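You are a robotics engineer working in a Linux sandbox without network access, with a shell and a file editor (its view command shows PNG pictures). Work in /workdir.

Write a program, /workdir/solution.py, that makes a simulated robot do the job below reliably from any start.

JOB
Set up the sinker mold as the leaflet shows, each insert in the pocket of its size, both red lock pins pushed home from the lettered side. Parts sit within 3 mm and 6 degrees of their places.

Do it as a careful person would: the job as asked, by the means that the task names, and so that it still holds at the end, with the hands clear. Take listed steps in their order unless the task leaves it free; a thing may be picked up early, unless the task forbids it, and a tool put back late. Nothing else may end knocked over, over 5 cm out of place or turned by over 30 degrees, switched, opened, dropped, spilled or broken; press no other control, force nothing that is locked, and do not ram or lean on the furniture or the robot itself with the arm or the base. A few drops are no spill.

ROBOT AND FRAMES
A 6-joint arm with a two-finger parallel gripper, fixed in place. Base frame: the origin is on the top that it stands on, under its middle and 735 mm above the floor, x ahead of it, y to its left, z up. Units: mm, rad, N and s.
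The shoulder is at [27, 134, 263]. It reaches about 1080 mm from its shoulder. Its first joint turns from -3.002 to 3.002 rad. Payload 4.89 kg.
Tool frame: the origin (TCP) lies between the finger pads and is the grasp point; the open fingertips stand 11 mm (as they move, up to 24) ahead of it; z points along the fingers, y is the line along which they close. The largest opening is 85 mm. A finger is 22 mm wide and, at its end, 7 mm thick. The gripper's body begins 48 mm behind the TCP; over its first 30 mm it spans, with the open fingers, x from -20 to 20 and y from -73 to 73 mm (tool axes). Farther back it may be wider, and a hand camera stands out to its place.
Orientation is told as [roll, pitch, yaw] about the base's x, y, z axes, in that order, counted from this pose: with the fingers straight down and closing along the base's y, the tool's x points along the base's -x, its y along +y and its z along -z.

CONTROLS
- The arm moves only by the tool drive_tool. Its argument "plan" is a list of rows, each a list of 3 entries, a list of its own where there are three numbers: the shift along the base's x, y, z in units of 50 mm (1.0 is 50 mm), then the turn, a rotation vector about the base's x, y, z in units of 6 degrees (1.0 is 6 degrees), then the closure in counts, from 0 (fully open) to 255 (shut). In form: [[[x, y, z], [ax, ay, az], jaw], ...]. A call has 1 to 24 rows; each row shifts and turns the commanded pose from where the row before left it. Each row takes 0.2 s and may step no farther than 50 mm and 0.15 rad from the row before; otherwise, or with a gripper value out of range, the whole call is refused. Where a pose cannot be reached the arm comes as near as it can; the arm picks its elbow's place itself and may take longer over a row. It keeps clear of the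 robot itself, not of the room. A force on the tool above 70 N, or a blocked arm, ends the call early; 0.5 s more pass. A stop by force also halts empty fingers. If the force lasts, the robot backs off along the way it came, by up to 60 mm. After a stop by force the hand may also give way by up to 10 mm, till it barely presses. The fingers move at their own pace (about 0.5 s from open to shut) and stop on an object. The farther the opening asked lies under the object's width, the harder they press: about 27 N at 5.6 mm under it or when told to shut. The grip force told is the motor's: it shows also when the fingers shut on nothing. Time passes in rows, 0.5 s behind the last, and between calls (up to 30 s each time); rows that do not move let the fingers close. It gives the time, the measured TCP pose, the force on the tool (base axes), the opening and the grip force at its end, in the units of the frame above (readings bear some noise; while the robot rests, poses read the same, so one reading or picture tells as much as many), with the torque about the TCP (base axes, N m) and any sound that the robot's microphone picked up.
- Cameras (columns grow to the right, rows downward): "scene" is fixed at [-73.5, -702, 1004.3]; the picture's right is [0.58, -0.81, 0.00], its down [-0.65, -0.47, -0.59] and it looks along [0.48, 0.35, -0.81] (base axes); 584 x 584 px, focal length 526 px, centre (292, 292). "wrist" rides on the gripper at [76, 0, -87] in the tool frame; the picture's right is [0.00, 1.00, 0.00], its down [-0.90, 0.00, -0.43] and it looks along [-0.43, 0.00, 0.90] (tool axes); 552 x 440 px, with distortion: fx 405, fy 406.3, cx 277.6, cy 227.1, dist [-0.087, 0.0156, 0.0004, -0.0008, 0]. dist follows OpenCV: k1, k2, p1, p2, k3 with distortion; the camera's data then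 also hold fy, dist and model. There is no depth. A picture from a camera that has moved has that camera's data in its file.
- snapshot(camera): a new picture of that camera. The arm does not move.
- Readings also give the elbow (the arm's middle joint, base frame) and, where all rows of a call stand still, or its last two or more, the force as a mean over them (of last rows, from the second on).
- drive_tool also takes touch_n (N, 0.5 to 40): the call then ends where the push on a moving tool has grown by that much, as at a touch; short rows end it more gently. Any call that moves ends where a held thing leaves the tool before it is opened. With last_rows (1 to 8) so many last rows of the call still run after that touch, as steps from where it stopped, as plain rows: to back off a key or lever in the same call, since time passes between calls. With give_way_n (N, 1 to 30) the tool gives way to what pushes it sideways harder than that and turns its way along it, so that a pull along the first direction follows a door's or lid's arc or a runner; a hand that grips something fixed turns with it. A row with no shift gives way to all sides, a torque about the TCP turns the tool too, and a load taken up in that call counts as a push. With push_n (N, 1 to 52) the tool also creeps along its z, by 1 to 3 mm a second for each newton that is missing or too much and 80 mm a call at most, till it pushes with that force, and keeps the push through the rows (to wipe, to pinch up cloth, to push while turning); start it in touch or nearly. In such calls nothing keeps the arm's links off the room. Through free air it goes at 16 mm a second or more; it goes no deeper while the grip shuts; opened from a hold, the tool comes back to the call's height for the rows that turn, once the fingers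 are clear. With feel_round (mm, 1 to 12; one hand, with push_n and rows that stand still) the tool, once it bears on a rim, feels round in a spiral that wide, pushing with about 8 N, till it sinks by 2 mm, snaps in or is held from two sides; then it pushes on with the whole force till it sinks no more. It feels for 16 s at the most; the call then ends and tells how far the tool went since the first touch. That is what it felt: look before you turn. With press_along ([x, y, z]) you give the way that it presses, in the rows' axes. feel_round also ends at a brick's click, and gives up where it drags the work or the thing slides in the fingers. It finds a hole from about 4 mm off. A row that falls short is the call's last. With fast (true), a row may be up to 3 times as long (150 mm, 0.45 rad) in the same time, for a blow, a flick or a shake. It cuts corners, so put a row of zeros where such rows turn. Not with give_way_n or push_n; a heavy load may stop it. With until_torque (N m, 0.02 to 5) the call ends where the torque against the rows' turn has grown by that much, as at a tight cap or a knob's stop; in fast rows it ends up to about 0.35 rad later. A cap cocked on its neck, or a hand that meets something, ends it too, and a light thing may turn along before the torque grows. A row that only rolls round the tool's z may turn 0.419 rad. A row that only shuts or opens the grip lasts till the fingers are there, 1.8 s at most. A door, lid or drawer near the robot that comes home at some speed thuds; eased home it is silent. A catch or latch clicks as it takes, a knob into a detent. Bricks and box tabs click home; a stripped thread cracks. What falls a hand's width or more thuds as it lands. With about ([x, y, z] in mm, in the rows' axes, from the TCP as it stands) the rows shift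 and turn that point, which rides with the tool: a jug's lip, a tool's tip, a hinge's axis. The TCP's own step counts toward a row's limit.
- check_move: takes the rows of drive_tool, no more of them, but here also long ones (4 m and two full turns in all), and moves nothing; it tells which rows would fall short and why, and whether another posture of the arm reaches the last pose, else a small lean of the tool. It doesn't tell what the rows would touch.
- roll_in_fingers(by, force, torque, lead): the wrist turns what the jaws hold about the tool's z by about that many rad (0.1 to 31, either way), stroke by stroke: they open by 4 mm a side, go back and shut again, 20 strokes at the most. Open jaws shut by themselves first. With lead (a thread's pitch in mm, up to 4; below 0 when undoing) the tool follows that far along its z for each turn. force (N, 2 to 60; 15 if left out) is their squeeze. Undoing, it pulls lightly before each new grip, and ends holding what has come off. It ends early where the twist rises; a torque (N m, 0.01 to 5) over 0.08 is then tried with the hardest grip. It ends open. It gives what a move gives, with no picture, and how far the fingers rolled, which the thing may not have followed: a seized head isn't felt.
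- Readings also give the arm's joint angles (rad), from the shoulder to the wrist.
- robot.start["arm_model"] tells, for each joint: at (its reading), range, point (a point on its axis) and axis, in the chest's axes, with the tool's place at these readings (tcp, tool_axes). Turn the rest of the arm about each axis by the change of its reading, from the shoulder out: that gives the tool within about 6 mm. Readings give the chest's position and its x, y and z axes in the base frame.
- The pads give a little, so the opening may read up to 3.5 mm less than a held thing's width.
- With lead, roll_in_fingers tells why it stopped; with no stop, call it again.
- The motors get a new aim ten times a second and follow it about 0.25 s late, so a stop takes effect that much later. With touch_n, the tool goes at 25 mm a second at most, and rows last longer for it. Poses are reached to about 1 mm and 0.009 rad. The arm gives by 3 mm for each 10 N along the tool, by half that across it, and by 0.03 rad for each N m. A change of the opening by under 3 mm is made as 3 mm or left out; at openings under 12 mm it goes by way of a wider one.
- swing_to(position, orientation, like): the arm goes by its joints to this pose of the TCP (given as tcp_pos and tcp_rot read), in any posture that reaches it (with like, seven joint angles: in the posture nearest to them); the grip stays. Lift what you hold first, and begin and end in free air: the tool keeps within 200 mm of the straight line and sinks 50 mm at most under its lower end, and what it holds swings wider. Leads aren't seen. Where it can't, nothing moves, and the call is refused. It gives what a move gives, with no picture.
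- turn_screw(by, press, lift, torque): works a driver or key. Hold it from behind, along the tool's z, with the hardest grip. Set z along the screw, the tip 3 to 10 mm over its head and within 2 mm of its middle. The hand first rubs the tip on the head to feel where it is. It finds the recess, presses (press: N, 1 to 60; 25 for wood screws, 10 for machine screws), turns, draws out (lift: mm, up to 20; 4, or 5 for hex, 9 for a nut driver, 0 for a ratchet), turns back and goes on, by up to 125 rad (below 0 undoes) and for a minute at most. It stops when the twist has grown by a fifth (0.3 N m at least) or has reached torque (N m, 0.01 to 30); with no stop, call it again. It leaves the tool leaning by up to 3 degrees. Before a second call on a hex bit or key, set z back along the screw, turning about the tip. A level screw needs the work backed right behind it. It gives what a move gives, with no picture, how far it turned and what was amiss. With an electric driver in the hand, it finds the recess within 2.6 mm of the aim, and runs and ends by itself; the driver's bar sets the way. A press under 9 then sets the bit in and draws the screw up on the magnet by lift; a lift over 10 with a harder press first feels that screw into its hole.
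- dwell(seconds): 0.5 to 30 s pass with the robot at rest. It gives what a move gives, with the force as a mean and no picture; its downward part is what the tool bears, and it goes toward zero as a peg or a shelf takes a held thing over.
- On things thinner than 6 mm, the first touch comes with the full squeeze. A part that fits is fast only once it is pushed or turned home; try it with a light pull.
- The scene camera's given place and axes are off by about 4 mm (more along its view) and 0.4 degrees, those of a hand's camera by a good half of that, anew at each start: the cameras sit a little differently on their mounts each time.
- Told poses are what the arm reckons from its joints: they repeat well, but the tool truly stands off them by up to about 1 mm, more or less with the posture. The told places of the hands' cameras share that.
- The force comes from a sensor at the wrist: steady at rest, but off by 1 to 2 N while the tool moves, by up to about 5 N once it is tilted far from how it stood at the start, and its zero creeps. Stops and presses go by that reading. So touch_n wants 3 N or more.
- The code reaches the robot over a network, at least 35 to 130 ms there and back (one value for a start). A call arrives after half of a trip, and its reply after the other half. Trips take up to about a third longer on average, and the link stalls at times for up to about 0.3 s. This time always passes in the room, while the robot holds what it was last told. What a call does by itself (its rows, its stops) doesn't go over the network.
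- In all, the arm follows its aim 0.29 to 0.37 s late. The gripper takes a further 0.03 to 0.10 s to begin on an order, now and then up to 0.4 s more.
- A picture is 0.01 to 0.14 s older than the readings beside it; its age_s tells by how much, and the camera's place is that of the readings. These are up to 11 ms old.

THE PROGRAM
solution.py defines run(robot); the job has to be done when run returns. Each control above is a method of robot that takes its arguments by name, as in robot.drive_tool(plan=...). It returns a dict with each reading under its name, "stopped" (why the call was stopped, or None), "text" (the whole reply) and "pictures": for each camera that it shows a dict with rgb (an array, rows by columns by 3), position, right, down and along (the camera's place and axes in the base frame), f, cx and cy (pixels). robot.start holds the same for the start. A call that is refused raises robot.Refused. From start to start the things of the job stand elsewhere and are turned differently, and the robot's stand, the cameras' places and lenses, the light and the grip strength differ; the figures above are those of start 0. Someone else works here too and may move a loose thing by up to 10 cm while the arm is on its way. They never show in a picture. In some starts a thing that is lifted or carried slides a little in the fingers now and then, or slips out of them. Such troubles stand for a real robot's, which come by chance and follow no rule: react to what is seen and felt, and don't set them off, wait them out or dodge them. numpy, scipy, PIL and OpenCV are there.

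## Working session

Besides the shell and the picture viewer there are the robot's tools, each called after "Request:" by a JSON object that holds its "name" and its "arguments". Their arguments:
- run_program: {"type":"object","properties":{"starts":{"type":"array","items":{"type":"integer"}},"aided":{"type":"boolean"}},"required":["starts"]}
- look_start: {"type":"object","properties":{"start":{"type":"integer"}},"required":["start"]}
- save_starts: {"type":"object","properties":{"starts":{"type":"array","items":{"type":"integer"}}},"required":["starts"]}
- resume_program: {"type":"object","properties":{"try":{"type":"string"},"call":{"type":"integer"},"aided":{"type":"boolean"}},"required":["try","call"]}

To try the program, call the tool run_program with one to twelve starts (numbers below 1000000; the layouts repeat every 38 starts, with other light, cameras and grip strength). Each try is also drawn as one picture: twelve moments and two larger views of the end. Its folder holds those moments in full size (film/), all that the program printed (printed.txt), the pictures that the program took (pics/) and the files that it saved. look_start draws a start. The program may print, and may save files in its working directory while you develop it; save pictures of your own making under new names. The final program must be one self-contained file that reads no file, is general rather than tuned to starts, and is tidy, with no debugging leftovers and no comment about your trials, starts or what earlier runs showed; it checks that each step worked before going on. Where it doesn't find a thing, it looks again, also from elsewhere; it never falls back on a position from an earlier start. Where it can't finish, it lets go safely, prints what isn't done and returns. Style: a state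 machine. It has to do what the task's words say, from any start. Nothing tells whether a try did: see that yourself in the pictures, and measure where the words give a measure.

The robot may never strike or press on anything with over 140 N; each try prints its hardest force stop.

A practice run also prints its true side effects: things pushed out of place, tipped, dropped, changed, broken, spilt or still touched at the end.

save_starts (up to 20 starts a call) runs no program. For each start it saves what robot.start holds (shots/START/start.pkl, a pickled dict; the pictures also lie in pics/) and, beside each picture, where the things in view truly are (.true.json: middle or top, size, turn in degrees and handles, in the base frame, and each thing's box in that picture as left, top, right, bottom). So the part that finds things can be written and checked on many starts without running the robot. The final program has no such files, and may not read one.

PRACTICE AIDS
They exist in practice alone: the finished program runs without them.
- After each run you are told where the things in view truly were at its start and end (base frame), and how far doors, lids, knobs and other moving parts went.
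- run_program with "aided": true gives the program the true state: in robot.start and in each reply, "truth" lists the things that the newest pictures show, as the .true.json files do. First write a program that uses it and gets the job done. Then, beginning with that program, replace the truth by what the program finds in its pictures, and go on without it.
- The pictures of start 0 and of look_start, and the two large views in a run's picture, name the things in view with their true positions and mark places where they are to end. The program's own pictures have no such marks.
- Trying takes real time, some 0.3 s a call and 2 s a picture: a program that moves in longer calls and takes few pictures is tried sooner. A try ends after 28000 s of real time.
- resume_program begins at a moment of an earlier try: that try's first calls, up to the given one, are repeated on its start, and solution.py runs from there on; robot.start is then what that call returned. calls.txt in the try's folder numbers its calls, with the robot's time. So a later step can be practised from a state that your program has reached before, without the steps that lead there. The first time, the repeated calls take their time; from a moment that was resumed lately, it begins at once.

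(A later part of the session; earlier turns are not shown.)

```bash
cd /workdir && cat src/40_view.py src/50_find.py
```

```text
# ---------------------------------------------------------------- pictures and edge fitting

def ramp(value, zero, one):
    return np.clip((value - zero) / (one - zero), 0, 1)


def spaced(loop, spacing, start=0.0):
    """Points at even steps round a closed loop."""
    loop = np.vstack([loop, loop[:1]])
    along = np.r_[0, np.cumsum(np.linalg.norm(np.diff(loop, axis=0), axis=1))]
    steps = np.arange(spacing / 2, max(along[-1], spacing), spacing) + start
    return np.transpose([np.interp(steps, along, column) for column in loop.T])


def colour_masks(rgb):
    """For each colour of the job: how well each pixel matches it, from 0 to 1."""
    red, green, blue = np.log(rgb + 6).transpose(2, 0, 1)
    warm, yellow, light = red - green, green - blue, rgb[..., 1]
    hue = np.degrees(np.arctan2(yellow, warm))
    grey = ramp(np.hypot(warm, yellow), 0.3, 0.16)
    return {"brass": ramp(yellow - 1.1 * warm, 0.33, 0.55) * ramp(warm, 0.04, 0.11),
            "copper": ramp(hue, 58, 49) * ramp(hue, 15, 28) * ramp(warm, 0.12, 0.25),
            "red": ramp(hue, 28, 18) * ramp(warm, 0.3, 0.5),
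            "green": ramp(warm, 0.1, 0.02) * ramp(yellow, 0.1, 0.22),
            "slate": grey * ramp(light, 160, 110),
            "steel": grey * ramp(light, 50, 90),
            "paper": grey * ramp(light, 90, 170)}


class View:
    """A picture with its camera. error holds the camera's shift (mm), turn and zoom (hundredths).

    gains even out the light's colour and strength before colours are told apart.
    For the hand's camera, mount is the tool's pose in the camera's frame and gap the fingers' opening.
    """

    def __init__(self, picture, error, gains=1.0, mount=None, gap=None):
        self.rgb = cv2.GaussianBlur(np.asarray(picture["rgb"], np.float32), (0, 0), 0.7)
        self.told = Pose(picture["position"], np.c_[picture["right"], picture["down"], picture["along"]])
        self.focal = vec(picture["f"], picture.get("fy", picture["f"]))
        self.centre = vec(picture["cx"], picture["cy"])
        self.dist = np.array(picture.get("dist", np.zeros(5)), float)
        self.error, self.masks, self.least_crossing = error, colour_masks(self.rgb * gains), 0.0
        self.tool = mount and self.told @ mount
        self.hand = placed(self.tool, finger_shapes(gap)) if mount else []
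        self.free = np.ones(self.rgb.shape[:2], np.float32)
        for shape in self.hand:
            cv2.fillConvexPoly(self.free, cv2.convexHull(self.project(corners(shape)).astype(np.int32)), 0)

    @property
    def camera(self):
        return self.told @ Pose(self.error[:3], turn(self.error[3:6] / 100))

    def edge_maps(self):
        """For eight directions: how clear an edge with that normal lies at or next to each pixel."""
        across, down = (cv2.Sobel(self.rgb, cv2.CV_32F, dx, 1 - dx, scale=0.19) for dx in (1, 0))
        maps = [np.linalg.norm(across * math.cos(a) + down * math.sin(a), axis=2) for a in np.arange(8) * math.pi / 8]
        light = 25 + self.rgb.max(axis=2)
        return np.array([cv2.GaussianBlur(ramp((maps[i] - maps[i - 4]) / light, 0.015, 0.1), (0, 0), 1.0)
                         for i in range(8)])

    def tinted(self, gains):
        """The same view under other gains."""
        view = copy.copy(self)
        view.masks = colour_masks(self.rgb * gains)
        return view

    def ends_only(self):
        """The same view, blind to edges that run up and down the picture."""
        view = copy.copy(self)
        view.least_crossing = 0.5
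        return view

    def project(self, points):
        q = self.camera.local(points)
        depth = np.maximum(q[:, 2], 1.0)
        x, y = np.clip(q[:, 0] / depth, -1.5, 1.5), np.clip(q[:, 1] / depth, -1.5, 1.5)
        k1, k2, p1, p2, k3 = self.dist
        rr = x * x + y * y
        grow = 1 + rr * (k1 + rr * (k2 + rr * k3))
        bent = np.c_[x * grow + 2 * p1 * x * y + p2 * (rr + 2 * x * x),
                     y * grow + p1 * (rr + 2 * y * y) + 2 * p2 * x * y]
        return bent * self.focal * (1 + self.error[6] / 100) + self.centre

    def on_level(self, pixel, z):
        """The point at height z that a pixel shows."""
        plain = (np.asarray(pixel, float) - self.centre) / self.focal / (1 + self.error[6] / 100)
        camera = self.camera
        ray = camera.R @ np.r_[cv2.undistortPoints(plain[None, None], np.eye(3), self.dist).ravel(), 1]
        return camera.p + ray * (z - camera.p[2]) / min(ray[2], -1e-3)

    def sees(self, points, shapes=(), border=4):
        pixels = self.project(points)
        seen = ((pixels > border) & (pixels < vec(*self.rgb.shape[1::-1]) - 1 - border)).all(axis=1)
        shapes = list(shapes) + self.hand
        if shapes and seen.any():
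            seen[seen] = ~Solids(shapes).hide(points[seen], self.camera.p)
        return seen

    def sample(self, pixels, picture=None):
        pixels = pixels.astype(np.float32)
        return cv2.remap(self.rgb if picture is None else picture, pixels[..., 0], pixels[..., 1], cv2.INTER_LINEAR)

    def outline(self, thing, others):
        """Points on the thing's visible edges, the edges' normals in the picture, and which are silhouette."""
        loops = [thing.pose(cloud) for cloud in thing.kind.clouds]
        loops = [cloud[cv2.convexHull(self.project(cloud).astype(np.float32), returnPoints=False).ravel()]
                 for cloud in loops]
        if angle(thing.pose.z, self.camera.p - thing.pose(Z * thing.kind.length)) < 80:
            loops += [thing.pose(loop) for loop in thing.kind.loops]
        spacing = max(1.2, np.ptp(thing.kind.points) / 80)
        points, ahead = (np.vstack([spaced(loop, spacing, start) for loop in loops]) for start in (0, 0.2))
        rim = np.arange(len(points)) < sum(len(spaced(loop, spacing)) for loop in loops[:len(thing.kind.clouds)])
        way = self.project(ahead) - self.project(points)
        normals = way[:, ::-1] * (1, -1) / (np.linalg.norm(way, axis=1, keepdims=True) + 1e-9)
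        seen = self.sees(points, list(others) + thing.shapes) & (np.abs(normals[:, 1]) >= self.least_crossing)
        return points[seen], normals[seen], rim[seen]

    def edges(self, pixels, normals, reach):
        """Along each normal: the offset of the clearest edge within reach, and how clear it is (0 to 1)."""
        steps = np.arange(-round(reach) - 1.5, round(reach) + 1.6, 0.5)
        line, aside = pixels[:, None] + normals[:, None] * steps[:, None], normals[:, None, ::-1] * (0.75, -0.75)
        left, right = self.sample(line + aside), self.sample(line - aside)
        colours = (left + right) / 2
        change = np.linalg.norm(colours[:, 3:] - colours[:, :-3], axis=2)
        askew = np.linalg.norm(left - right, axis=2)[:, 2:-3]
        light = 25 + 0.5 * (colours[:, 4:-1] + colours[:, 1:-4]).max(axis=2)
        steps = steps[1:-4] + 0.75
        before, here, after = change[:, :-2], change[:, 1:-1], change[:, 2:]
        peak = (here >= before) & (here >= after)
        merit = peak * (here - 1.5 * askew) / light / (1 + (steps / reach) ** 2)
        rows, best = np.arange(len(pixels)), merit.argmax(axis=1)
        before, here, after = before[rows, best], here[rows, best], after[rows, best]
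        between = np.clip(0.25 * (before - after) / np.minimum(before - 2 * here + after, -1e-6), -0.5, 0.5)
        return steps[best] + between, ramp(merit[rows, best], 0.005, 0.05)


def support(thing, views, others=()):
    """The share of the thing's visible edges that the pictures bear out, and the number of points tested."""
    marks = [np.zeros(0)]
    for view in views:
        points, normals, rim = view.outline(thing, others)
        if len(points):
            offset, clear = view.edges(view.project(points), normals, 2)
            slopes = np.c_[normals, rim]
            weighted = slopes.T * clear / (1 + offset ** 2)
            shift = np.linalg.solve(weighted @ slopes + 4 * np.eye(3), weighted @ offset)
            shift = shift.clip((-2, -2, -0.6), (2, 2, 0.6))
            marks.append(clear * np.exp(-(offset - slopes @ shift) ** 2 / 1.5))
    marks = np.concatenate(marks)
    return marks.sum() / max(len(marks), 20), len(marks)


def fit(thing, views, slack, others=(), axes=np.eye(3), reaches=(8, 5, 3, 2, 2), calibrate=False):
    """The thing moved till its edges lie on those of the pictures.

    slack tells how far it may well be off, along (mm) and about (degrees) the given axes.
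    Light makes a silhouette look a little thin or thick, so that much is not taken for distance.
    With calibrate, the error of the views' camera is fitted too.
    """
    slack = np.r_[slack[:3], np.radians(slack[3:]), 0.5, [2, 2, 4, 0.5, 0.5, 0.5, 0.1] if calibrate else []]
    total = np.r_[np.zeros(7), views[0].error if calibrate else []]
    for reach in reaches:
        slopes, offsets, weights = [np.zeros((0, len(slack)))], [[]], [[]]
        for view in views:
            points, normals, rim = view.outline(thing, others)
            if not len(points):
                continue
            pixels = view.project(points)
            offset, clear = view.edges(pixels, normals, reach)
            slope = np.transpose([((view.project(points + 0.1 * axis) - pixels) * normals).sum(axis=1) / 0.1
                                  for axis in axes.T])
            columns = [slope, np.cross((points - thing.middle) @ axes, slope), rim[:, None]]
            for i in range(7 * calibrate):
                view.error[i] += 0.05
                columns.append(((view.project(points) - pixels) * normals).sum(axis=1, keepdims=True) / 0.05)
                view.error[i] -= 0.05
            slopes.append(np.hstack(columns))
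            offsets.append(offset)
            weights.append(clear)
        slopes, offsets, weights = np.vstack(slopes), np.concatenate(offsets), np.concatenate(weights)
        step = np.zeros(len(slack))
        for scale in (reach, reach / 2, reach / 4, reach / 4):
            weighted = slopes.T * (0.5 * weights / (1 + ((offsets - slopes @ step) / scale) ** 2))
            step = np.linalg.solve(weighted @ slopes + np.diag(slack ** -2.0), weighted @ offsets - total / slack ** 2)
        step[6] = 0
        total += step
        R = turn(axes @ step[3:6]) @ thing.pose.R
        thing = Thing(thing.kind, Pose(thing.middle + axes @ step[:3] - R @ thing.kind.middle, R))
        if calibrate:
            views[0].error += step[7:]
    return thing


# ---------------------------------------------------------------- finding things

def border(half_x, half_y, z):
    return np.vstack([patch((-half_x, half_x), (-half_y, half_y), z, (9, 2)),
                      patch((-half_x, half_x), (-half_y / 2, half_y / 2), z, (2, 3))])


def slab_pattern(kind, margin):
    """Where a flat thing's colour should show, and where it should not: (points, colour, weight)."""
    x, y, z = kind.shapes[0][1]
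    return [(border(x - margin, y - margin, 2 * z), kind.colour, 1),
            (border(x + margin, y + margin, 2 * z), kind.colour, -1)]


FACE = SHEET @ Pose((0, 0, 148), turn(X * math.pi / 2))
LEAFLET_PATTERN = [(FACE(border(204, 142, 0)), "paper", 1), (FACE(border(218, 156, 0)), "paper", -1)]
BOARD_PATTERN = slab_pattern(BOARD, 12) + [(patch((-230, 130), (-110, 120), BOARD_TOP), "green", 1),
                                           (patch((-80, 80), (-55, -15), 42), "slate", 0.3),
                                           (patch((-80, 60), (75, 95), 34), "steel", 0.3),
                                           (patch((-150, 150), (220, 290), 110), "paper", 0.5)]


# Places of known colour, each with the colour that it has in plain light.
BOARD_CHART = np.vstack([patch((-230, 140), (-125, -90), BOARD_TOP, (38, 5)),
                         patch((-260, -140), (-80, 40), BOARD_TOP, (12, 12))]), vec(113, 120, 83)
LEAFLET_CHART = FACE(patch((-190, 190), (-130, 130), 0, (30, 20))), vec(170, 170, 168)


def balance(views, thing, chart):
    """The gains that make a thing's colour chart look as in plain light."""
    points, colour = thing.pose(chart[0]), chart[1]
    shown = np.vstack([view.sample(view.project(points)[None])[0][view.sees(points)] for view in views])
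    return colour / np.median(shown, axis=0).clip(20) if len(shown) > 40 else 1.0


def scan(views, pattern, around, span):
    """The level pose within span (x, y, degrees) of around where the pattern matches best, and how well."""
    def match(guesses):
        total = np.zeros(len(guesses))
        c, s = np.cos(np.radians(guesses[:, 2:])), np.sin(np.radians(guesses[:, 2:]))
        for points, colour, weight in pattern:
            x, y, z = points.T
            moved = around(np.dstack([guesses[:, :1] + c * x - s * y, guesses[:, 1:2] + s * x + c * y, z + 0 * c]))
            shown, count = 0, 0
            for view in views:
                pixels = view.project(moved.reshape(-1, 3)).reshape(len(guesses), -1, 2)
                free = view.sample(pixels, view.free)
                shown, count = shown + free * view.sample(pixels, view.masks[colour]), count + free
            total += weight * np.where(count > 0.5, shown / np.maximum(count, 0.5), 0.35).mean(axis=1)
        return total

    dice = np.random.default_rng(0)
    guesses = dice.uniform(-1, 1, (5000, 3)) * span
    for spread in (0.12, 0.08, 0.05, 0.03, 0.015, 0.008):
        best = guesses[np.argsort(-match(guesses))[:40]]
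        guesses = np.vstack([best, np.repeat(best, 20, axis=0) + dice.normal(0, spread, (800, 3)) * span])
    scores = match(guesses)
    x, y, yaw = guesses[scores.argmax()]
    return around @ Pose.level((x, y, 0), yaw), scores.max()


def scan_for_board(views):
    """The board's pose and how well it matches, under the best of several guesses at the light's colour."""
    scans = []
    for cast in np.exp(np.outer((0, 0.1, -0.1, 0.2, -0.2), (1, 0, -0.4))):
        evened = [view.tinted(cast * 130 / np.median(view.rgb[..., 1]).clip(10)) for view in views]
        scans.append(scan(evened, BOARD_PATTERN, Pose((450, 0, 0)), (550, 700, 180)))
    return max(scans, key=lambda found: found[1])


def head_of(kind):
    """The middle of a turned part's coloured piece, and half of that piece's length."""
    frame, half, _ = kind.shapes[-1]
    return frame.p, half[2]


def colour_contrast(thing, view, shifts=np.zeros((1, 2))):
    """How much more of a turned part's colour shows just inside its head's outline than just outside."""
    hull = cv2.convexHull(view.project(thing.pose(thing.kind.clouds[-1])).astype(np.float32))[:, 0]
    rim = spaced(hull, max(cv2.arcLength(hull, True), 1) / 32)
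    middle, shares = rim.mean(axis=0), []
    for scale in (0.8, 1.2):
        pixels = middle + scale * (rim - middle) + shifts[:, None]
        free = view.sample(pixels, view.free)
        shares.append((view.sample(pixels, view.masks[thing.kind.colour]) * free).sum(axis=1) / (free.sum(axis=1) + 1))
    return shares[0] - shares[1]


def spots(view, kind, known):
    """Pixels where the kind's colour gathers, outside the known parts, the strongest first."""
    size = kind.width * view.focal[0] / max(view.camera.p[2] - 25, 100)
    mask = view.masks[kind.colour] * view.free
    for thing in known:
        cv2.fillConvexPoly(mask, cv2.convexHull(view.project(thing.pose(thing.kind.points)).astype(np.int32)), 0)
    mask = cv2.GaussianBlur(mask, (0, 0), size / 3) - 0.5 * cv2.GaussianBlur(mask, (0, 0), size * 1.5)
    rows, columns = np.nonzero((mask == ndimage.maximum_filter(mask, int(size))) & (mask > 0.16))
    return np.c_[columns, rows][np.argsort(-mask[rows, columns])]


def resting_guesses(view, pixel, kinds, ground):
    """The best matching ways in which a part of these kinds may stand or lie at a pixel."""
    shifts = vec(*itertools.product(range(-7, 8), repeat=2)) * view.focal[0] * 1.6 / view.camera.p[2]
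    levels = {ground.height(view.on_level(pixel, z) + shift) for z in (20, 45) for shift in ring(6, 0)[::9]}
    guesses = []
    for kind, level in itertools.product(kinds, levels):
        middle, half = head_of(kind)
        ways = [(-Z, half)] + [(heading(a), kind.width / 2) for a in range(0, 360, 15)]
        if kind not in PINS:
            ways.append((Z, middle[2]))
        if level > 40 and kind.sink:
            ways.append((Z, middle[2] - kind.sink))
        for axis, height in ways:
            def part_at(spot):
                return Thing(kind, Pose.along(view.on_level(spot, level + height) - axis * middle[2], axis))

            thing = part_at(pixel)
            points, normals, _ = view.outline(thing, ())
            if len(points) < 25:
                continue
            pixels = np.round(view.project(points) + shifts[:, None]).astype(int)
            pixels = np.clip(pixels, 0, np.array(view.rgb.shape[1::-1]) - 1)
            bins = np.round(np.arctan2(normals[:, 1], normals[:, 0]) * 8 / math.pi).astype(int) % 8
            scores = view.edge_maps[bins, pixels[..., 1], pixels[..., 0]].mean(axis=1)
            scores += 0.5 * colour_contrast(thing, view, shifts)
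            guesses.append((scores.max(), part_at(pixel + shifts[scores.argmax()])))
    guesses.sort(key=lambda guess: -guess[0])
    return [thing for kind, standing in itertools.product(kinds, (True, False))
            for thing in [thing for score, thing in guesses if thing.kind is kind and score > 0.7 * guesses[0][0]
                          and standing == (abs(thing.pose.z[2]) > 0.5)][:4]]


RESTING, LEANING, LEVEL = (6, 6, 0.1, 0.7, 0.7, 15), (6, 6, 5, 15, 15, 15), (8, 8, 0.2, 0.1, 0.1, 3)


class Sighting(Thing):
    """A part as the pictures show it: score (0 to 1) tells how surely, evidence ranks rival readings."""

    def __init__(self, thing, views, others, doubt=0.0):
        super().__init__(thing.kind, thing.pose)
        share, count = support(thing, views, others)
        contrast = max(colour_contrast(thing, view)[0] for view in views)
        buried = bool(others) and Solids(others).distance(self.pose(head_of(self.kind)[0])[None])[0] < -3
        self.score = share * ramp(count, 10, 50) * ramp(contrast, 0.0, 0.25) - doubt - buried
        self.evidence = (self.score + 0.4 * contrast - 0.55) * math.sqrt(count)


def identify(favoured, views, others, guesses=()):
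    """The best guess once fitted. Other guesses than the favoured, and leaning ones, have to fit clearly better."""
    resting = [Sighting(fit(thing, views, RESTING, others, reaches=(5, 3, 2)), views, others, doubt)
               for things, doubt in ((favoured, 0.0), (guesses, 0.04)) for thing in things]
    resting.sort(key=lambda seen: -seen.evidence)
    leaning = [Sighting(fit(seen, views, LEANING, others, reaches=(6, 6, 4, 3, 2)), views, others, 0.1)
               for seen in resting[:5] if len(views) > 1]
    return max(resting + leaning, key=lambda seen: seen.evidence, default=None)


def search(views, kinds, ground, others, known, expected):
    """Sightings of all turned parts of these kinds that the views show beside the known ones."""
    def showing(point):
        return [view for view in views if view.sees(point[None], border=0)[0]]

    found = [identify([thing], showing(thing.middle), others) for thing in expected if showing(thing.middle)]
    for view in views:
        for pixel in spots(view, kinds[0], known + [seen for seen in found if seen.score > 0.65])[:8]:
            near = showing(view.on_level(pixel, 25)) or [view]
            found += filter(None, [identify(resting_guesses(view, pixel, kinds, ground), near, others)])
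    kept = []
    for seen in sorted(found, key=lambda sighting: -sighting.evidence):
        head = seen.pose(head_of(seen.kind)[0])[None]
        if seen.score > 0.4 and all(Solids(other.shapes).distance(head)[0] > 4 for other in known + kept):
            kept.append(seen)
    return kept


def find_flat(kind, views, around, span, others=()):
    """The block or the plate, level, within span of the pose around."""
    pose, _ = scan(views, slab_pattern(kind, 5), around, span)
    return Sighting(fit(Thing(kind, pose), views, LEVEL, others, reaches=(12, 8, 5, 3, 2)), views, others)
```

```bash
cd /workdir && cat src/25_hand.py src/60_arm.py src/70_plan.py
```

```text
# ---------------------------------------------------------------- the hand's shape

def finger_tip(gap):
    """How far the fingertips stand ahead of the TCP at this opening."""
    return math.sqrt(56.8 ** 2 - (gap / 2 - 5.44) ** 2) - 32.6


def finger_shapes(gap):
    """The fingers and their links as boxes in the tool's frame."""
    tip, inner = finger_tip(gap), gap / 2
    shapes = []
    for side in (-1, 1):
        shapes.append(box((-13, 13), (side * (inner - 2), side * (inner + 10)), (tip - 38, tip + 2)))
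        shapes.append(box((-9, 9), (side * inner, side * (inner + 18)), (tip - 50, tip - 8)))
        shapes.append(box((-15, 15), (side * (inner + 4), side * (inner + 27)), (tip - 60, tip - 30)))
        shapes.append(box((-20, 20), (side * (inner + 10), side * (50 + 0.6 * inner)), (-70, tip - 42)))
    return shapes


@functools.lru_cache
def hand_balls(gap):
    """The hand with its camera as balls in the tool's frame: rows of x, y, z, radius."""
    tip, inner = finger_tip(gap), gap / 2
    half = [(x, inner + 3.5, tip - 3.5 - 7 * i, 3.5) for x in (-7.5, 0, 7.5) for i in range(5)]
    half += [(x, inner + y, tip - 0.5, 0.5) for x in (-10.5, 10.5) for y in (0.5, 6.5)]
    half += [(0, inner + 10, tip - 20, 8), (0, inner + 12, tip - 31, 11), (0, inner + 14, tip - 44, 14),
             (0, 28 + 0.6 * inner, (tip - 107) / 2, 18), (0, 44 + 0.22 * inner, -65, 20), (0, 20, -68, 20)]
    body = [(0, 0, -105, 42), (0, 0, -140, 42), (0, 0, -175, 44), (0, 0, -205, 46), (78, 0, -97, 26), (50, 0, -115, 26)]
    return np.vstack([half, vec(*half) * (1, -1, 1, 1), body])


# ---------------------------------------------------------------- the arm

class Dropped(Exception):
    """What the hand held is gone."""


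class Blocked(Exception):
    """The arm did not get where it was sent."""


class Kinematics:
    """Joint angles for a pose of the tool, in the posture with the elbow up."""

    def __init__(self, start):
        model, chest = start["arm_model"], vec(*start["chest position"])
        point, axis = np.array(model["point"]) + chest, np.array(model["axis"])
        in_plane = point - np.outer(point @ axis[1], axis[1])
        self.origin, self.offset = point[0], (point[5] - point[0]) @ axis[1]
        self.upper, self.fore = np.linalg.norm(in_plane[3] - in_plane[1]), np.linalg.norm(in_plane[4] - in_plane[3])
        self.wrist = abs((point[6] - point[5]) @ axis[5])
        self.hand = np.linalg.norm(np.cross(model["tcp"] + chest - point[5], axis[5]))
        self.low, self.high = np.array(model["range"])[[0, 1, 3, 4, 5, 6]].T + [[0.05], [-0.05]]
        self.low[[0, 1, 2, 4]], self.high[[2, 4]] = (-1.83, -0.9, 0.35, 0.45), (2.69, 2.69)

    def solve(self, tool):
        """The six angles, and the wrist and forearm as balls."""
        centre = tool.p - self.hand * tool.z
        x, y, _ = centre - self.origin
        first = math.atan2(y, x) - math.asin(min(1.0, self.offset / math.hypot(x, y)))
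        out, side = heading(math.degrees(first)), heading(math.degrees(first) + 90)
        back = unit(np.cross(side, tool.z))
        knuckle = centre + self.wrist * back
        far, high = (knuckle - self.origin) @ out, (knuckle - self.origin)[2]
        upper, fore = self.upper, self.fore
        elbow = math.acos(np.clip((far ** 2 + high ** 2 - upper ** 2 - fore ** 2) / (2 * upper * fore), -1, 1))
        shoulder = math.atan2(far, high) - math.atan2(fore * math.sin(elbow), upper + fore * math.cos(elbow))
        angles = vec(first, shoulder, elbow, shoulder + elbow - math.atan2(back[2], -back @ out),
                     math.radians(angle(tool.z, side)), math.atan2(np.cross(back, tool.x) @ tool.z, back @ tool.x))
        end, forearm = knuckle - 127 * side, out * math.sin(shoulder + elbow) + Z * math.cos(shoulder + elbow)
        balls = [centre, knuckle, knuckle - 64 * side, end, end - 80 * forearm, end - 160 * forearm]
        return angles, np.c_[balls, [58, 58, 46, 58, 46, 46]]

    def leeway(self, angles, balls):
        """About how far the arm is from a joint's end, and the balls from the robot's body."""
        turned_balls = np.c_[Pose.level(self.origin, math.degrees(angles[0])).local(balls[:, :3]), balls[:, 3]]
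        return min(300 * np.minimum(angles - self.low, self.high - angles).min(),
                   STAND.clearance(balls), SHOULDER.clearance(turned_balls[:-4]))

    def split(self, tool):
        """Position, tilt and yaw; the yaw is unwrapped so that it moves on with the last joint."""
        tilt = swing(-Z, tool.z)
        yaw = math.radians(Pose(R=turn(-tilt) @ tool.R @ DOWN).yaw)
        angles = self.solve(tool)[0]
        return np.r_[tool.p, tilt, yaw + math.tau * round((angles[0] - angles[5] - yaw) / math.tau)]

    def between(self, start, goal, step):
        """Poses from start (left out) to goal, at most step mm and one row's turn apart."""
        a, b = self.split(start), self.split(goal)
        shift, turning = np.linalg.norm((b - a)[:3]), np.linalg.norm((b - a)[3:6]) + abs(b - a)[6]
        count = math.ceil(max(shift / step, turning / 0.145, 0.1))
        return [Pose(v[:3], turn(v[3:6]) @ turn(Z * v[6]) @ DOWN) for v in np.linspace(a, b, count + 1)[1:]]


class Arm:
    """Sends rows to the robot and keeps track of the commanded pose (aim) and the measured one (tool)."""

    def __init__(self, robot):
        self.robot, self.joints = robot, Kinematics(robot.start)
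        self.read(robot.start)
        self.aim, self.jaw, self.held, self.way_back = self.tool, 0, None, None

    def read(self, reply):
        self.tool = Pose(reply["tcp_pos"], Rotation.from_euler("xyz", reply["tcp_rot"]).as_matrix() @ DOWN)
        self.gap, self.force = reply["finger_gap"], vec(*reply.get("mean force", reply["ft_force"]))
        self.reply = reply  # DEV

    def follow(self, poses, **options):
        """Runs one row for each pose. False if a touch, a force or the arm's reach ended it early."""
        for first in range(0, len(poses), 24):
            rows, aims = [], [self.aim]
            for pose in poses[first:first + 24]:
                step = np.r_[np.round(pose.p - aims[-1].p, 1), np.round(rotvec_of(pose.R @ aims[-1].R.T), 3)]
                aims.append(aims[-1].nudged(step))
                rows.append([list(step[:3] / 50), list(step[3:] / math.radians(6)), self.jaw])
            reply = self.robot.drive_tool(plan=rows, **options)
            self.read(reply)
            off = np.r_[self.tool.p - aims[-1].p, rotvec_of(self.tool.R @ aims[-1].R.T)]
            arrived = not reply["stopped"] and np.linalg.norm(off[:3]) < 5 and np.linalg.norm(off[3:]) < 0.05
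            if not arrived and "touch_n" not in options: dev("not arrived", off, reply["text"][:300])  # DEV
            if arrived:
                self.aim = aims[-1].nudged(0.25 * off)
            elif reply["stopped"] and "touch_n" in options:
                way = unit(aims[-1].p - aims[-2].p)
                self.aim = aims[-1] + way * (off[:3] @ way)
            else:
                nearest = np.argmin([np.linalg.norm(aim.p - self.tool.p) for aim in aims])
                self.aim, self.way_back = self.tool, aims[max(nearest - 2, 0)]
            if self.held and self.gap < self.held - 5:
                dev("dropped", self.gap, reply["stopped"])  # DEV
                self.held = None
                raise Dropped
            if not arrived:
                return False
        return True

    def line(self, goal, step=48.0, **options):
        return self.follow(self.joints.between(self.aim, goal, step), **options)

    def through(self, legs):
        """Moves freely through (pose, step) legs and comes to rest."""
        poses = [self.aim]
        for goal, step in legs:
            if np.linalg.norm(goal.p - poses[-1].p) > 0.3 or np.linalg.norm(rotvec_of(goal.R @ poses[-1].R.T)) > 0.003:
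                poses += self.joints.between(poses[-1], goal, step) + [goal]
        if not self.follow(poses[1:]):
            raise Blocked

    def reach_in(self, goal):
        """Lowers the open fingers to a pose. True if they get there, or touch something only just short of it."""
        if self.line(goal, 5, touch_n=5):
            return True
        near = np.linalg.norm(self.tool.p - goal.p) < 2.5
        self.through([(self.aim + Z * 0.8, 5)])
        return near

    def retreat(self):
        """Goes a little way back along the last move that fell short."""
        goal, self.way_back = self.way_back, None
        if goal:
            self.line(goal, 15)

    def rest(self, rows=3):
        self.follow([self.aim] * rows)

    def set_opening(self, gap):
        """Takes effect with the next rows."""
        self.jaw, self.held = int(np.clip(round((85.2 - gap) * 3), 0, 255)), None

    def open(self, gap):
        self.set_opening(gap)
        self.rest(1)

    def close_on(self, least, most):
        """Shuts the fingers; True if they then hold something of a width between least and most."""
        self.open(0)
        if least - 2.6 < self.gap < most + 1.5:
            self.held = least
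        return bool(self.held)

    def wiggle(self, pose, axis, degrees):
        """Goes to a pose and twists to and fro there, about the z of the frame axis."""
        twists = [Pose.level((0, 0, 0), degrees * k) for k in (0, 1, 0, -1, 0, 1, 0, -1, 0)]
        self.follow([axis @ twist @ axis.inverse() @ pose for twist in twists])

    def push_in(self, seat, depth, twist):
        """Eases the tool on by depth along the seat's -z; where it catches, it gives way sideways and wiggles.

        A level push stays light, lest the mold slide. Returns how far the tool fell short, and the sum of the
        sideways forces at its stops.
        """
        stations = np.r_[np.arange(0.8, 8, 0.8), np.arange(10, depth - 3, 3), np.arange(depth - 3, depth + 3.1)]
        pushes, press = ((3.5, 6, 7, 8, 9, 10), 1.5) if seat.z[2] > 0.5 else ((3.2, 3.2, 3.2, 3.2), 1.0)
        self.rest()
        line, way, start, zero, felt = self.aim, -seat.z, self.tool.p, self.force, np.zeros(3)
        gone, stop = 0.0, 0.0
        for push in pushes:
            free = self.follow([line + way * station for station in stations[stations > gone + 0.3]], touch_n=push)
            before, stop = stop, (self.tool.p - start) @ way
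            dev("push", free, stop, depth, self.force - zero)  # DEV
            if free or stop > depth - 0.7:
                break
            self.rest()
            sideways = self.force - zero - way * ((self.force - zero) @ way)
            felt += sideways
            dev("sideways", sideways, line.local(self.tool.p))  # DEV
            if stop < before + 0.5 and (push > 7 or not 7 < stop < depth - 2):
                break
            if np.linalg.norm(sideways) > 0.8:
                line = line + unit(sideways) * min(np.linalg.norm(sideways) / 4, 1)
            self.wiggle(line + way * (stop + press), seat, twist)
            gone = (self.tool.p - start) @ way
            dev("wiggled", gone, self.force - zero)  # DEV
            self.follow([line + way * gone] * 2)
        return depth - (self.tool.p - start) @ way, felt


# ---------------------------------------------------------------- planning grips, places and routes

OUT_OF_REACH = -1000.0


class Load(Thing):
    """A part in the tool's frame, held across its axis, by its two ends, or jammed askew."""

    askew = False
    by_ends = property(lambda self: abs(self.pose.z[1]) > 0.7)
    width = property(lambda self: self.kind.length if self.by_ends else self.kind.width)

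    @classmethod
    def gripped(cls, thing, tool):
        """The part once the pads have centred it and squared it up."""
        axis = tool.R.T @ thing.pose.z
        R = basis(axis * Y, X) if abs(axis[1]) > 0.7 else basis(axis * (1, 0, 1), Y)
        pinched = thing.kind.middle if abs(axis[1]) > 0.7 else thing.pose.local(tool(Z * 14)) * Z
        return cls(thing.kind, Pose(tool.local(thing.pose(pinched)) * (1, 0, 1) - R @ pinched, R))


class Grip:
    """A way to take a part, which measures span between the open fingers. The hand comes in against way."""

    def __init__(self, thing, tool, cost, span=None):
        self.tool, self.cost, self.load = tool, cost, Load.gripped(thing, tool)
        self.span, self.opening, self.way = span or self.load.width, None, Z

    hover = property(lambda self: self.above(max(42, 92 - self.tool.p[2])))

    def above(self, height):
        return self.tool + self.way * height / self.way[2]

    def is_like(self, other):
        a, b = self.tool, other.tool
        return np.linalg.norm(a.p - b.p) < 12 and angle(a.z, b.z) < 7 and abs(a.y @ b.y) > 0.9


def plate_grips(thing):
    pose, tip = thing.pose, finger_tip(PLATE.width)
    for sign, x, height in itertools.product((1, -1), range(-36, 37, 6), (-5, 2)):
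        yield Grip(thing, Pose(pose((x, 0, height + tip)), basis(-pose.z, sign * pose.y)), abs(x) * 0.7 + height)


def end_grips(thing):
    """Grips on the two ends of a part that lies along something, the hand set off and leant away from it."""
    axis, kind = thing.pose.z, thing.kind
    for sign, aside, lean in itertools.product((1, -1), (0, 4, -4, 7, -7), (0, 20, -20, 35, -35, 45, -45)):
        R = turn(axis * math.radians(lean)) @ basis(-basis(axis, Z)[:, 1], sign * axis)
        dip = min(kind.width / 2 - 2, 8) - min(abs(lean), 35) / 5
        tool = Pose(thing.middle + R @ (aside, 0, dip - finger_tip(kind.length)), R)
        yield Grip(thing, tool, 25 + abs(aside) + abs(lean) / 5)


def turned_grips(thing, board_yaw):
    """Grips across a turned part. pitch is the angle between the fingers and its axis, 0 from the head's end."""
    kind, axis, tip = thing.kind, thing.pose.z, finger_tip(thing.kind.width)
    head, lying = head_of(kind)[0][2], 40 < thing.tilt < 140
    if lying:
        sides = [Z]
        pitches = {45: 0, 60: 2, 70: 8, 90: 18} if kind is LOCK_PIN else {30: 3, 45: 0, 60: 5, 90: 0, 135: 0}
        yield from end_grips(thing)
    else:
        sides = [heading(board_yaw + a) for a in range(0, 360, 15)]
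        pitches = {0: 0, 15: 3, 30: 5, 45: 8, 110: 0, 135: 0}
    for side, pitch, sign in itertools.product(sides, pitches, (1, -1)):
        side, sin, cos = basis(axis, side)[:, 1], math.sin(math.radians(pitch)), math.cos(math.radians(pitch))
        R = basis(-cos * axis - sin * side, sign * np.cross(axis, side))
        lean = angle(R[:, 2], -Z)
        if lean > 63:
            continue
        if pitch == 0:
            yield Grip(thing, Pose(thing.pose(Z * (kind.grip + tip)), R), 0)
            continue
        # The pad's leading corner goes past the axis by dip, level with the place along.
        corner = R[:, 2] * tip - R[:, 0] * np.sign(R[:, 0] @ side) * 11 * min(abs(90 - pitch) / 40, 1)
        if pitch >= 90:
            along = head + 5 * (kind is LOCK_PIN) if pitch == 90 else kind.length - 2 - 22 * sin
        else:
            along = max(head, (38 if kind in PINS else 5) + 22 * sin) if lying else kind.grip + 22 * sin
        for dip in {min(kind.width / 2 - 2, 11) if lying else 11, 11}:
            tool = Pose(thing.pose(Z * along) - dip * side - corner, R)
            yield Grip(thing, tool, pitches[pitch] + 0.1 * lean + 11 - dip)


def skew_grips(thing):
    """Grips from any side, to fetch a turned part out of a tight corner."""
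    kind, tip = thing.kind, finger_tip(thing.kind.width)
    points = thing.pose(np.vstack([kind.points, np.outer(np.linspace(0, kind.length, 15), Z)]))
    for yaw, lean, aside in itertools.product(range(0, 360, 15), (0, 25, -25, 45, -45, 60, -60), (0, 7, -7)):
        tool = tool_pose(thing.pose(head_of(kind)[0]), yaw, lean)
        if kind in PINS and abs(tool.y @ thing.pose.z) > 0.65:
            continue
        x, y, _ = tool.local(points).T
        across = y[np.abs(x) < 25]
        tool += tool.R @ (aside, (across.max() + across.min()) / 2, 8 - abs(aside) / 2 - tip)
        lowest = tool(vec((-11, 0, tip), (11, 0, tip)))[:, 2].min()
        tool += Z * max(points[:, 2].min() + 2 - lowest, 0)
        yield Grip(thing, tool, np.ptp(across) - kind.width + 2 * abs(aside), np.ptp(across))


def resting_poses(kind, board, lying):
    """Poses in which a part may be set down on the board, with the fingers closing along their y."""
    if kind is PLATE:
        return [board @ Pose.level((-10, 85, 22), yaw) for yaw in (0, 180)]
    lie = Pose((0, -head_of(kind)[0][2], kind.width / 2), basis(Y, X))
    ways = [lie, lie @ Pose.level((0, 0, 0), 180)] if lying else [Pose()]
    places = itertools.product(range(-240, 141, 38), range(-110, 111, 37), range(0, 360, 45), ways)
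    return [board @ Pose.level((x, y, BOARD_TOP), yaw) @ way for x, y, yaw, way in places]


def cheapest_first(options, extra_cost):
    """Yields (cost, item) options in the order of cost plus extra_cost(item), leaving out those where that is None."""
    heap = [(cost, False, number, item) for number, (cost, item) in enumerate(options)]
    heapq.heapify(heap)
    while heap:
        cost, complete, number, item = heapq.heappop(heap)
        if complete:
            yield item
        elif (extra := extra_cost(item)) is not None:
            heapq.heappush(heap, (cost + extra, True, number, item))


class Planner:
    """Judges poses of the tool among a set of obstacles."""

    def __init__(self, arm, shapes, leeway=0.0):
        self.arm, self.joints, self.leeway = arm, arm.joints, leeway
        self.shapes, self.solids = shapes, Solids(shapes + [TABLE])

    def room(self, tool, gap, load=None):
        """The least free room round load, hand and wrist at a pose; OUT_OF_REACH if the arm cannot take it."""
        (angles, wrist), hand = self.joints.solve(tool), hand_balls(round(gap, 1))
        probes = (tool @ load.pose)(load.kind.probes) if load else np.zeros((0, 3))
        balls = np.vstack([np.c_[probes, np.zeros(len(probes))], np.c_[tool(hand[:, :3]), hand[:, 3]], wrist])
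        return self.solids.clearance(balls) if self.joints.leeway(angles, balls) > self.leeway else OUT_OF_REACH

    def effort(self, tool):
        """A small cost for turning the wrist far and for nearing its singular pose."""
        here, there = self.joints.solve(self.arm.aim)[0], self.joints.solve(tool)[0]
        return abs(there[5] - here[5]) + 3 * (there[4] - math.pi / 2) ** 2

    def descent_cost(self, tool, gap, least=1.0, way=Z):
        """The cost of coming down to a pose, higher in a tight place; None if it cannot be done."""
        if self.room(tool, gap) < least:
            return None
        room = min(self.room(tool + way * distance, gap) for distance in (7, 18, 35, 60))
        return None if room < least else 2 * max(8 - room, 0) + self.effort(tool)

    def grip_cost(self, grip, least):
        """Also picks the grip's opening and way: a narrow one, or along the fingers, where the usual has no room."""
        if self.room(grip.tool, grip.load.width) < least:
            return None
        for (extra, cost), slant in itertools.product(((16, 0), (8, 6)), (False, True)):
            grip.opening, grip.way = grip.span + extra, -grip.tool.z if slant else Z
            tight = self.descent_cost(grip.tool, grip.opening, least, grip.way)
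            if tight is not None:
                return cost + 5 * slant + tight
        return None

    def seating(self, load, block, step):
        """The tool's pose that has the load home, its tip in the camera's view; None if this hold allows none."""
        def cost(tool):
            tight = self.descent_cost(tool, load.width + 8, least=0)
            return tight if tight is None else tight + 5 * (block.local(tool.p)[0] * (tool.x @ block.x) < -30)

        if load.by_ends or load.askew or load.kind is not PLATE and load.pose.p[0] < -12:
            return None
        spins = range(0, 360, 180 if load.kind in (PLATE, LOCK_PIN) else 30)
        options = [(min(spin % 180, -spin % 180), block @ step.seat @ Pose.level((0, 0, 0), spin) @ load.pose.inverse())
                   for spin in spins]
        return next(cheapest_first([option for option in options if angle(option[1].z, -Z) < 56], cost), None)

    def rests(self, load, board, lying):
        """Poses of the tool that rest the load on a free place of the board, the best first."""
        def cost(tool):
            middle = (tool @ load.pose)(load.kind.middle)
            free = self.solids.distance(np.c_[ring(22, 0)[::4, :2] + middle[:2], np.full(9, 38)]).min()
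            if load.kind is not PLATE and free < 18 or self.room(tool + Z * 4, load.width, load) < 2:
                return None
            tight = self.descent_cost(tool, load.width + 16)
            return tight if tight is None else tight + 26 - min(free, 26)

        tools = [pose @ load.pose.inverse() for pose in resting_poses(load.kind, board, lying)]
        options = [(np.linalg.norm(tool.p - board((-60, -60, 0))) / 40 + 20 * drop, tool + Z * drop)
                   for tool in tools if angle(tool.z, -Z) < 65 for drop in ((0, 6) if lying else (0,))]
        return cheapest_first(options, cost)

    def hop(self, start, goal, gap, load):
        """The stops of a move up, across and down, no higher than need be; None if there is no such way."""
        def at(height):
            return [Pose(np.r_[stop.p[:2], height], stop.R) for stop in (start, goal)]

        low = max(start.p[2], goal.p[2])
        if np.linalg.norm((goal.p - start.p)[:2]) < 12 and np.linalg.norm(rotvec_of(goal.R @ start.R.T)) < 0.2:
            return at(low) + [goal]
        for height in np.arange(low, 640, 12):
            above_start, above_goal = at(height)
            if all(self.room(pose, gap, load) > 11 for pose in self.joints.between(above_goal, above_start, 14)):
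                upright = self.joints.between(start, above_start, 25) + self.joints.between(goal, above_goal, 25)
                reached = all(self.room(pose, gap) > OUT_OF_REACH for pose in upright)
                return [above_start, above_goal, goal] if reached else None
        return None

    def departure(self, gap):
        """The pose to rise from: the present one, drawn back along the fingers if the robot's body overhangs it."""
        aim = self.arm.aim
        for back in (0, 20, 40, 60, 80):
            pose = aim - aim.z * back
            if all(self.room(pose + Z * rise, gap) > OUT_OF_REACH for rise in np.arange(10, 160 - pose.p[2], 20)):
                return pose
        return aim

    def route(self, goal, gap, load, hub):
        """Hops to the goal, by way of the hub if it cannot be done at once; None if there is no way."""
        airspace = Planner(self.arm, self.shapes + [(TABLE[0] + Z * 44, *TABLE[1:])], leeway=-6)
        if hop := airspace.hop(self.arm.aim, goal, gap, load):
            return [hop]
        start = self.departure(gap)
        for between in ([], [hub], [Pose(hub.p, start.R), hub], [hub, Pose(hub.p, goal.R)],
                        [Pose(hub.p, start.R), hub, Pose(hub.p, goal.R)]):
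            stops = [start] + between + [goal]
            hops = list(itertools.takewhile(bool, (airspace.hop(a, b, gap, load) for a, b in zip(stops, stops[1:]))))
            if len(hops) > len(between):
                return [[start]] + hops
        return None

    def viewpoints(self, point, height, yaws, gap, load=None, back=0.0):
        """Poses from which the camera sees a point, the TCP height above it and back short of it; the best first."""
        def cost(tool):
            hidden = self.solids.hide(np.r_[point[:2], 50 + point[2] / 2][None], tool((76, 0, -87)))[0]
            return 30 * hidden if self.room(tool, gap, load) > 14 else None

        options = []
        for (rank, yaw), lean, more in itertools.product(enumerate(yaws), (0, 18, -18, 36), (0, 45, 110)):
            tool = tool_pose(point, yaw, lean)
            options.append((2 * rank + 0.25 * abs(lean) + 0.08 * more, tool + tool.x * back - tool.z * (height + more)))
        return cheapest_first(options, cost)
```

```bash
cd /workdir && cat src/75_bench.py
```

```text
# ---------------------------------------------------------------- the bench

class Bench:
    """The things on the table as last seen, and the moves and looks among them."""

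    def __init__(self, robot):
        self.robot, self.arm = robot, Arm(robot)
        self.camera_error, self.gains, self.pads_middle = np.zeros(7), 1.0, 0.0
        self.mount = View(robot.start["pictures"]["wrist"], self.camera_error).told.inverse() @ self.arm.tool
        self.board = self.block = self.leaflet = self.load = None
        self.done, self.loose, self.mistaken = [], [], []

    def seated(self, *left_out):
        return [Thing(step.kind, self.block.pose @ step.seat) for step in self.done if step not in left_out]

    def shapes(self, *left_out):
        """The solids of all things but those left out, which may be named as things, kinds or steps."""
        things = [self.board, self.block, self.leaflet] + self.seated(*left_out) + self.loose
        return shapes_of(thing for thing in things if thing and thing not in left_out and thing.kind not in left_out)

    def load_shapes(self, view):
        return placed(view.tool @ self.load.pose, self.load.kind.shapes) if self.load else []

    def ground(self):
        """What a loose part may rest on."""
        plates = [thing for thing in self.seated() + self.loose if thing.kind is PLATE]
        return Solids(shapes_of([self.board, self.block] + plates))

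    def stowed(self, kinds, ways):
        """Parts of these kinds as they would sit in the board's racks and cradles, in the given ways."""
        return [Thing(kind, self.board.pose @ pose) for kind in kinds for pose in ways.get(kind, ())]

    def mold_top(self):
        """The mold's uppermost slab, in the block's frame."""
        return next((Thing(PLATE, step.seat) for step in self.done if step.kind is PLATE), Thing(BLOCK, Pose()))

    # ---- moving and looking

    def planner(self, *left_out):
        return Planner(self.arm, self.shapes(*left_out))

    def way_to(self, goal):
        hub = tool_pose(self.board.pose((60, -40, 200)), self.board.pose.yaw - 45)
        return self.planner().route(goal, max(self.arm.gap, 85.2 - self.arm.jaw / 3), self.load, hub)

    def go(self, goal):
        hops = self.way_to(goal)
        if not hops:
            raise Blocked
        self.arm.through([leg for hop in hops for leg in zip(hop, (20 if self.load else 30, 48, 30))])

    def look(self, goal=None):
        if goal:
            self.go(goal)
        picture = self.robot.snapshot(camera="wrist")["pictures"]["wrist"]
        return View(picture, self.camera_error, self.gains, self.mount, self.arm.gap)

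    def look_at(self, point, height, yaw, back=0.0):
        """A view of a point, the camera facing yaw if the arm can manage that; None if it cannot be seen."""
        if not self.load:
            self.arm.set_opening(85)
        yaws = [yaw + a for a in (0, 30, -30, 90, -90, 180)]
        goals = self.planner().viewpoints(point, height, yaws, 85, self.load, back)
        goal = next(filter(self.way_to, itertools.islice(goals, 4)), None)
        return goal and self.look(goal)

    def scene_view(self):
        return View(self.robot.snapshot(camera="scene")["pictures"]["scene"], np.zeros(7))

    def rise(self, height):
        self.arm.through([(self.arm.aim + Z * height, 15)])

    def let_go(self, extra):
        """Opens by extra and lifts the fingers clear."""
        self.arm.open(self.load.width + extra)
        self.load = None
        self.rise(45)

    # ---- measuring

    def doubt(self, seen, views):
        """How much speaks against a sighting: it is far off the board, printed on the leaflet, or misled before."""
        sheet = placed(self.leaflet.pose, SHEET_SHAPES)
        printed = not any(view.sees(seen.pose(seen.kind.probes), sheet).any() for view in views)
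        misled = sum(thing.kind is seen.kind and np.linalg.norm(thing.middle - seen.middle) < 20
                     for thing in self.mistaken)
        return printed + 0.15 * misled + max(Solids(self.board.shapes).distance(seen.middle[None])[0] - 80, 0) / 700

    def take_stock(self, views, kinds, least=0.45, aslant=False):
        """Replaces the loose parts of these kinds that the views should show by those that they do show."""
        self.loose = [thing for thing in self.loose if thing.kind not in kinds
                      or not any(view.sees(thing.middle[None], self.shapes(thing), border=40)[0] for view in views)]
        if PLATE in kinds:
            centre = np.mean([view.on_level(view.centre, 25) for view in views], axis=0)
            levels = [Pose.level((*centre[:2], z), self.board.pose.yaw) for z in (22, BOARD_TOP)]
            found = [find_flat(PLATE, views, level, (220, 220, 90), self.shapes()) for level in levels]
            found = [max(found, key=lambda seen: seen.evidence)]
        else:
            known = [thing for thing in self.seated() + self.loose if thing.kind is not PLATE]
            expected = self.stowed(kinds, HOLDERS) + (self.stowed(kinds, ASLANT) if aslant else [])
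            found = search(views, kinds, self.ground(), self.shapes(self.leaflet), known, expected)
        for seen in found:
            seen.score -= self.doubt(seen, views)
        dev_seen("stock", [seen for seen in found if seen.score > 0.3])  # DEV
        self.loose += [seen for seen in found if seen.score > least]

    def recognise(self, thing, views):
        """What the views show at a loose thing's place, put on the list in its stead; None if nothing is there."""
        self.loose.remove(thing)
        others = self.shapes(self.leaflet)
        if thing.kind is PLATE:
            seen = Sighting(fit(thing, views, LEVEL, others, reaches=(16, 10, 5, 3, 2)), views, others)
        else:
            pixel = views[0].project(thing.pose(head_of(thing.kind)[0])[None])[0]
            guesses = resting_guesses(views[0], pixel, ALIKE[thing.kind.colour], self.ground())
            seen = identify([thing], views, others, guesses)
        dev_seen("recognise", [seen], support(seen, views[:1], others))  # DEV
        if seen.score < 0.45 or support(seen, views[:1], others)[0] < 0.4:
            self.mistaken.append(thing)
            return None
        self.loose.append(seen)
        return seen

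    def measure_load(self, view):
        """Measures how the part lies in the fingers, where it may have slid. False if it is not to be seen.

        The sides of a shiny pin mislead, so a pin is measured by its ends and taken to be centred by the pads.
        """
        kind, held, others = self.load.kind, view.tool @ self.load.pose, self.shapes()
        slack = (1, 0.4, 1, 0.3, 3, 0.3)
        if kind in PINS:
            view, slack = view.ends_only(), (1, 0.01, 1, 0.01, 2, 0.01)
        pads = view.tool(Z * (finger_tip(self.load.width) - 8))
        readings = []
        for slide, pivot in itertools.product((0, 3, 6, 10, 15), (0, 8, -8, 18, -18)):
            R = turn(view.tool.y * math.radians(pivot))
            guess = Thing(kind, Pose(pads + R @ (held.p - pads) - Z * slide, R @ held.R))
            thing = fit(guess, [view], slack, others, axes=view.tool.R)
            doubt = 0.12 * bool(slide or pivot) + 0.004 * (slide + abs(pivot))
            readings.append((support(thing, [view], others)[0] - doubt, thing))
        share, best = max(readings, key=lambda reading: reading[0])
        dev_load(best, share, held, view, readings[0][0])  # DEV
        if share > 0.35:
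            if np.linalg.norm(best.pose.p - held.p) > 4:
                print(f"The {kind.name} has shifted in the fingers.")
            self.load = Load(kind, view.tool.inverse() @ best.pose)
            self.pads_middle = self.load.middle[1] if kind in INSERTS else self.pads_middle
        return share > 0.35

    def track_mold(self, base, views):
        """Measures the mold anew: as a whole, by its top, then by the base. False if it is not where it was."""
        in_hand, before, top = self.load_shapes(views[0]), self.block, self.mold_top()
        self.block = Thing(BLOCK, fit(Thing(assembly(self.done), before.pose), views, (2, 2, 0.2, 0.1, 0.1, 0.5),
                                      shapes_of(self.loose) + in_hand, reaches=(12, 8, 4, 2)).pose)
        for piece in (top, base):
            others = self.shapes(piece.kind) + in_hand
            seen = fit(Thing(piece.kind, self.block.pose @ piece.pose), views, (0.6, 0.6, 0.1, 0.05, 0.05, 0.2), others,
                       reaches=(3, 2, 2))
            self.block = Thing(BLOCK, seen.pose @ piece.pose.inverse())
            share, count = support(seen, views, others)
            dev("mold", piece.kind.name, share, count, before.pose.local(self.block.pose.p), self.block.pose.yaw - before.pose.yaw)  # DEV
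            if piece is top and (share < 0.5 or count < 25):
                self.block = before
                return False
        return True

    def standing_out(self, step, views):
        """How far the step's part stands out of its seat; None if it is not in there at all."""
        seat, others, readings = self.block.pose @ step.seat, self.shapes(step), []
        for out in np.arange(0, step.depth, 4):
            seen = fit(Thing(step.kind, seat + seat.z * out), views, (0.5, 0.5, 3, 2, 2, 1), others, axes=seat.R)
            share, count = support(seen, views, others)
            off = seat.local(seen.middle) - step.kind.middle
            if not out: dev("seated?", step.name, share, count, off, angle(seen.pose.z, seat.z))  # DEV
            if count > 20 and np.linalg.norm(off[:2]) < 2.5 and off[2] > -3:
                readings.append((share - 0.08 * bool(out), off[2]))
        share, out = max(readings, default=(0, 0))
        return out if share > 0.45 else None
```

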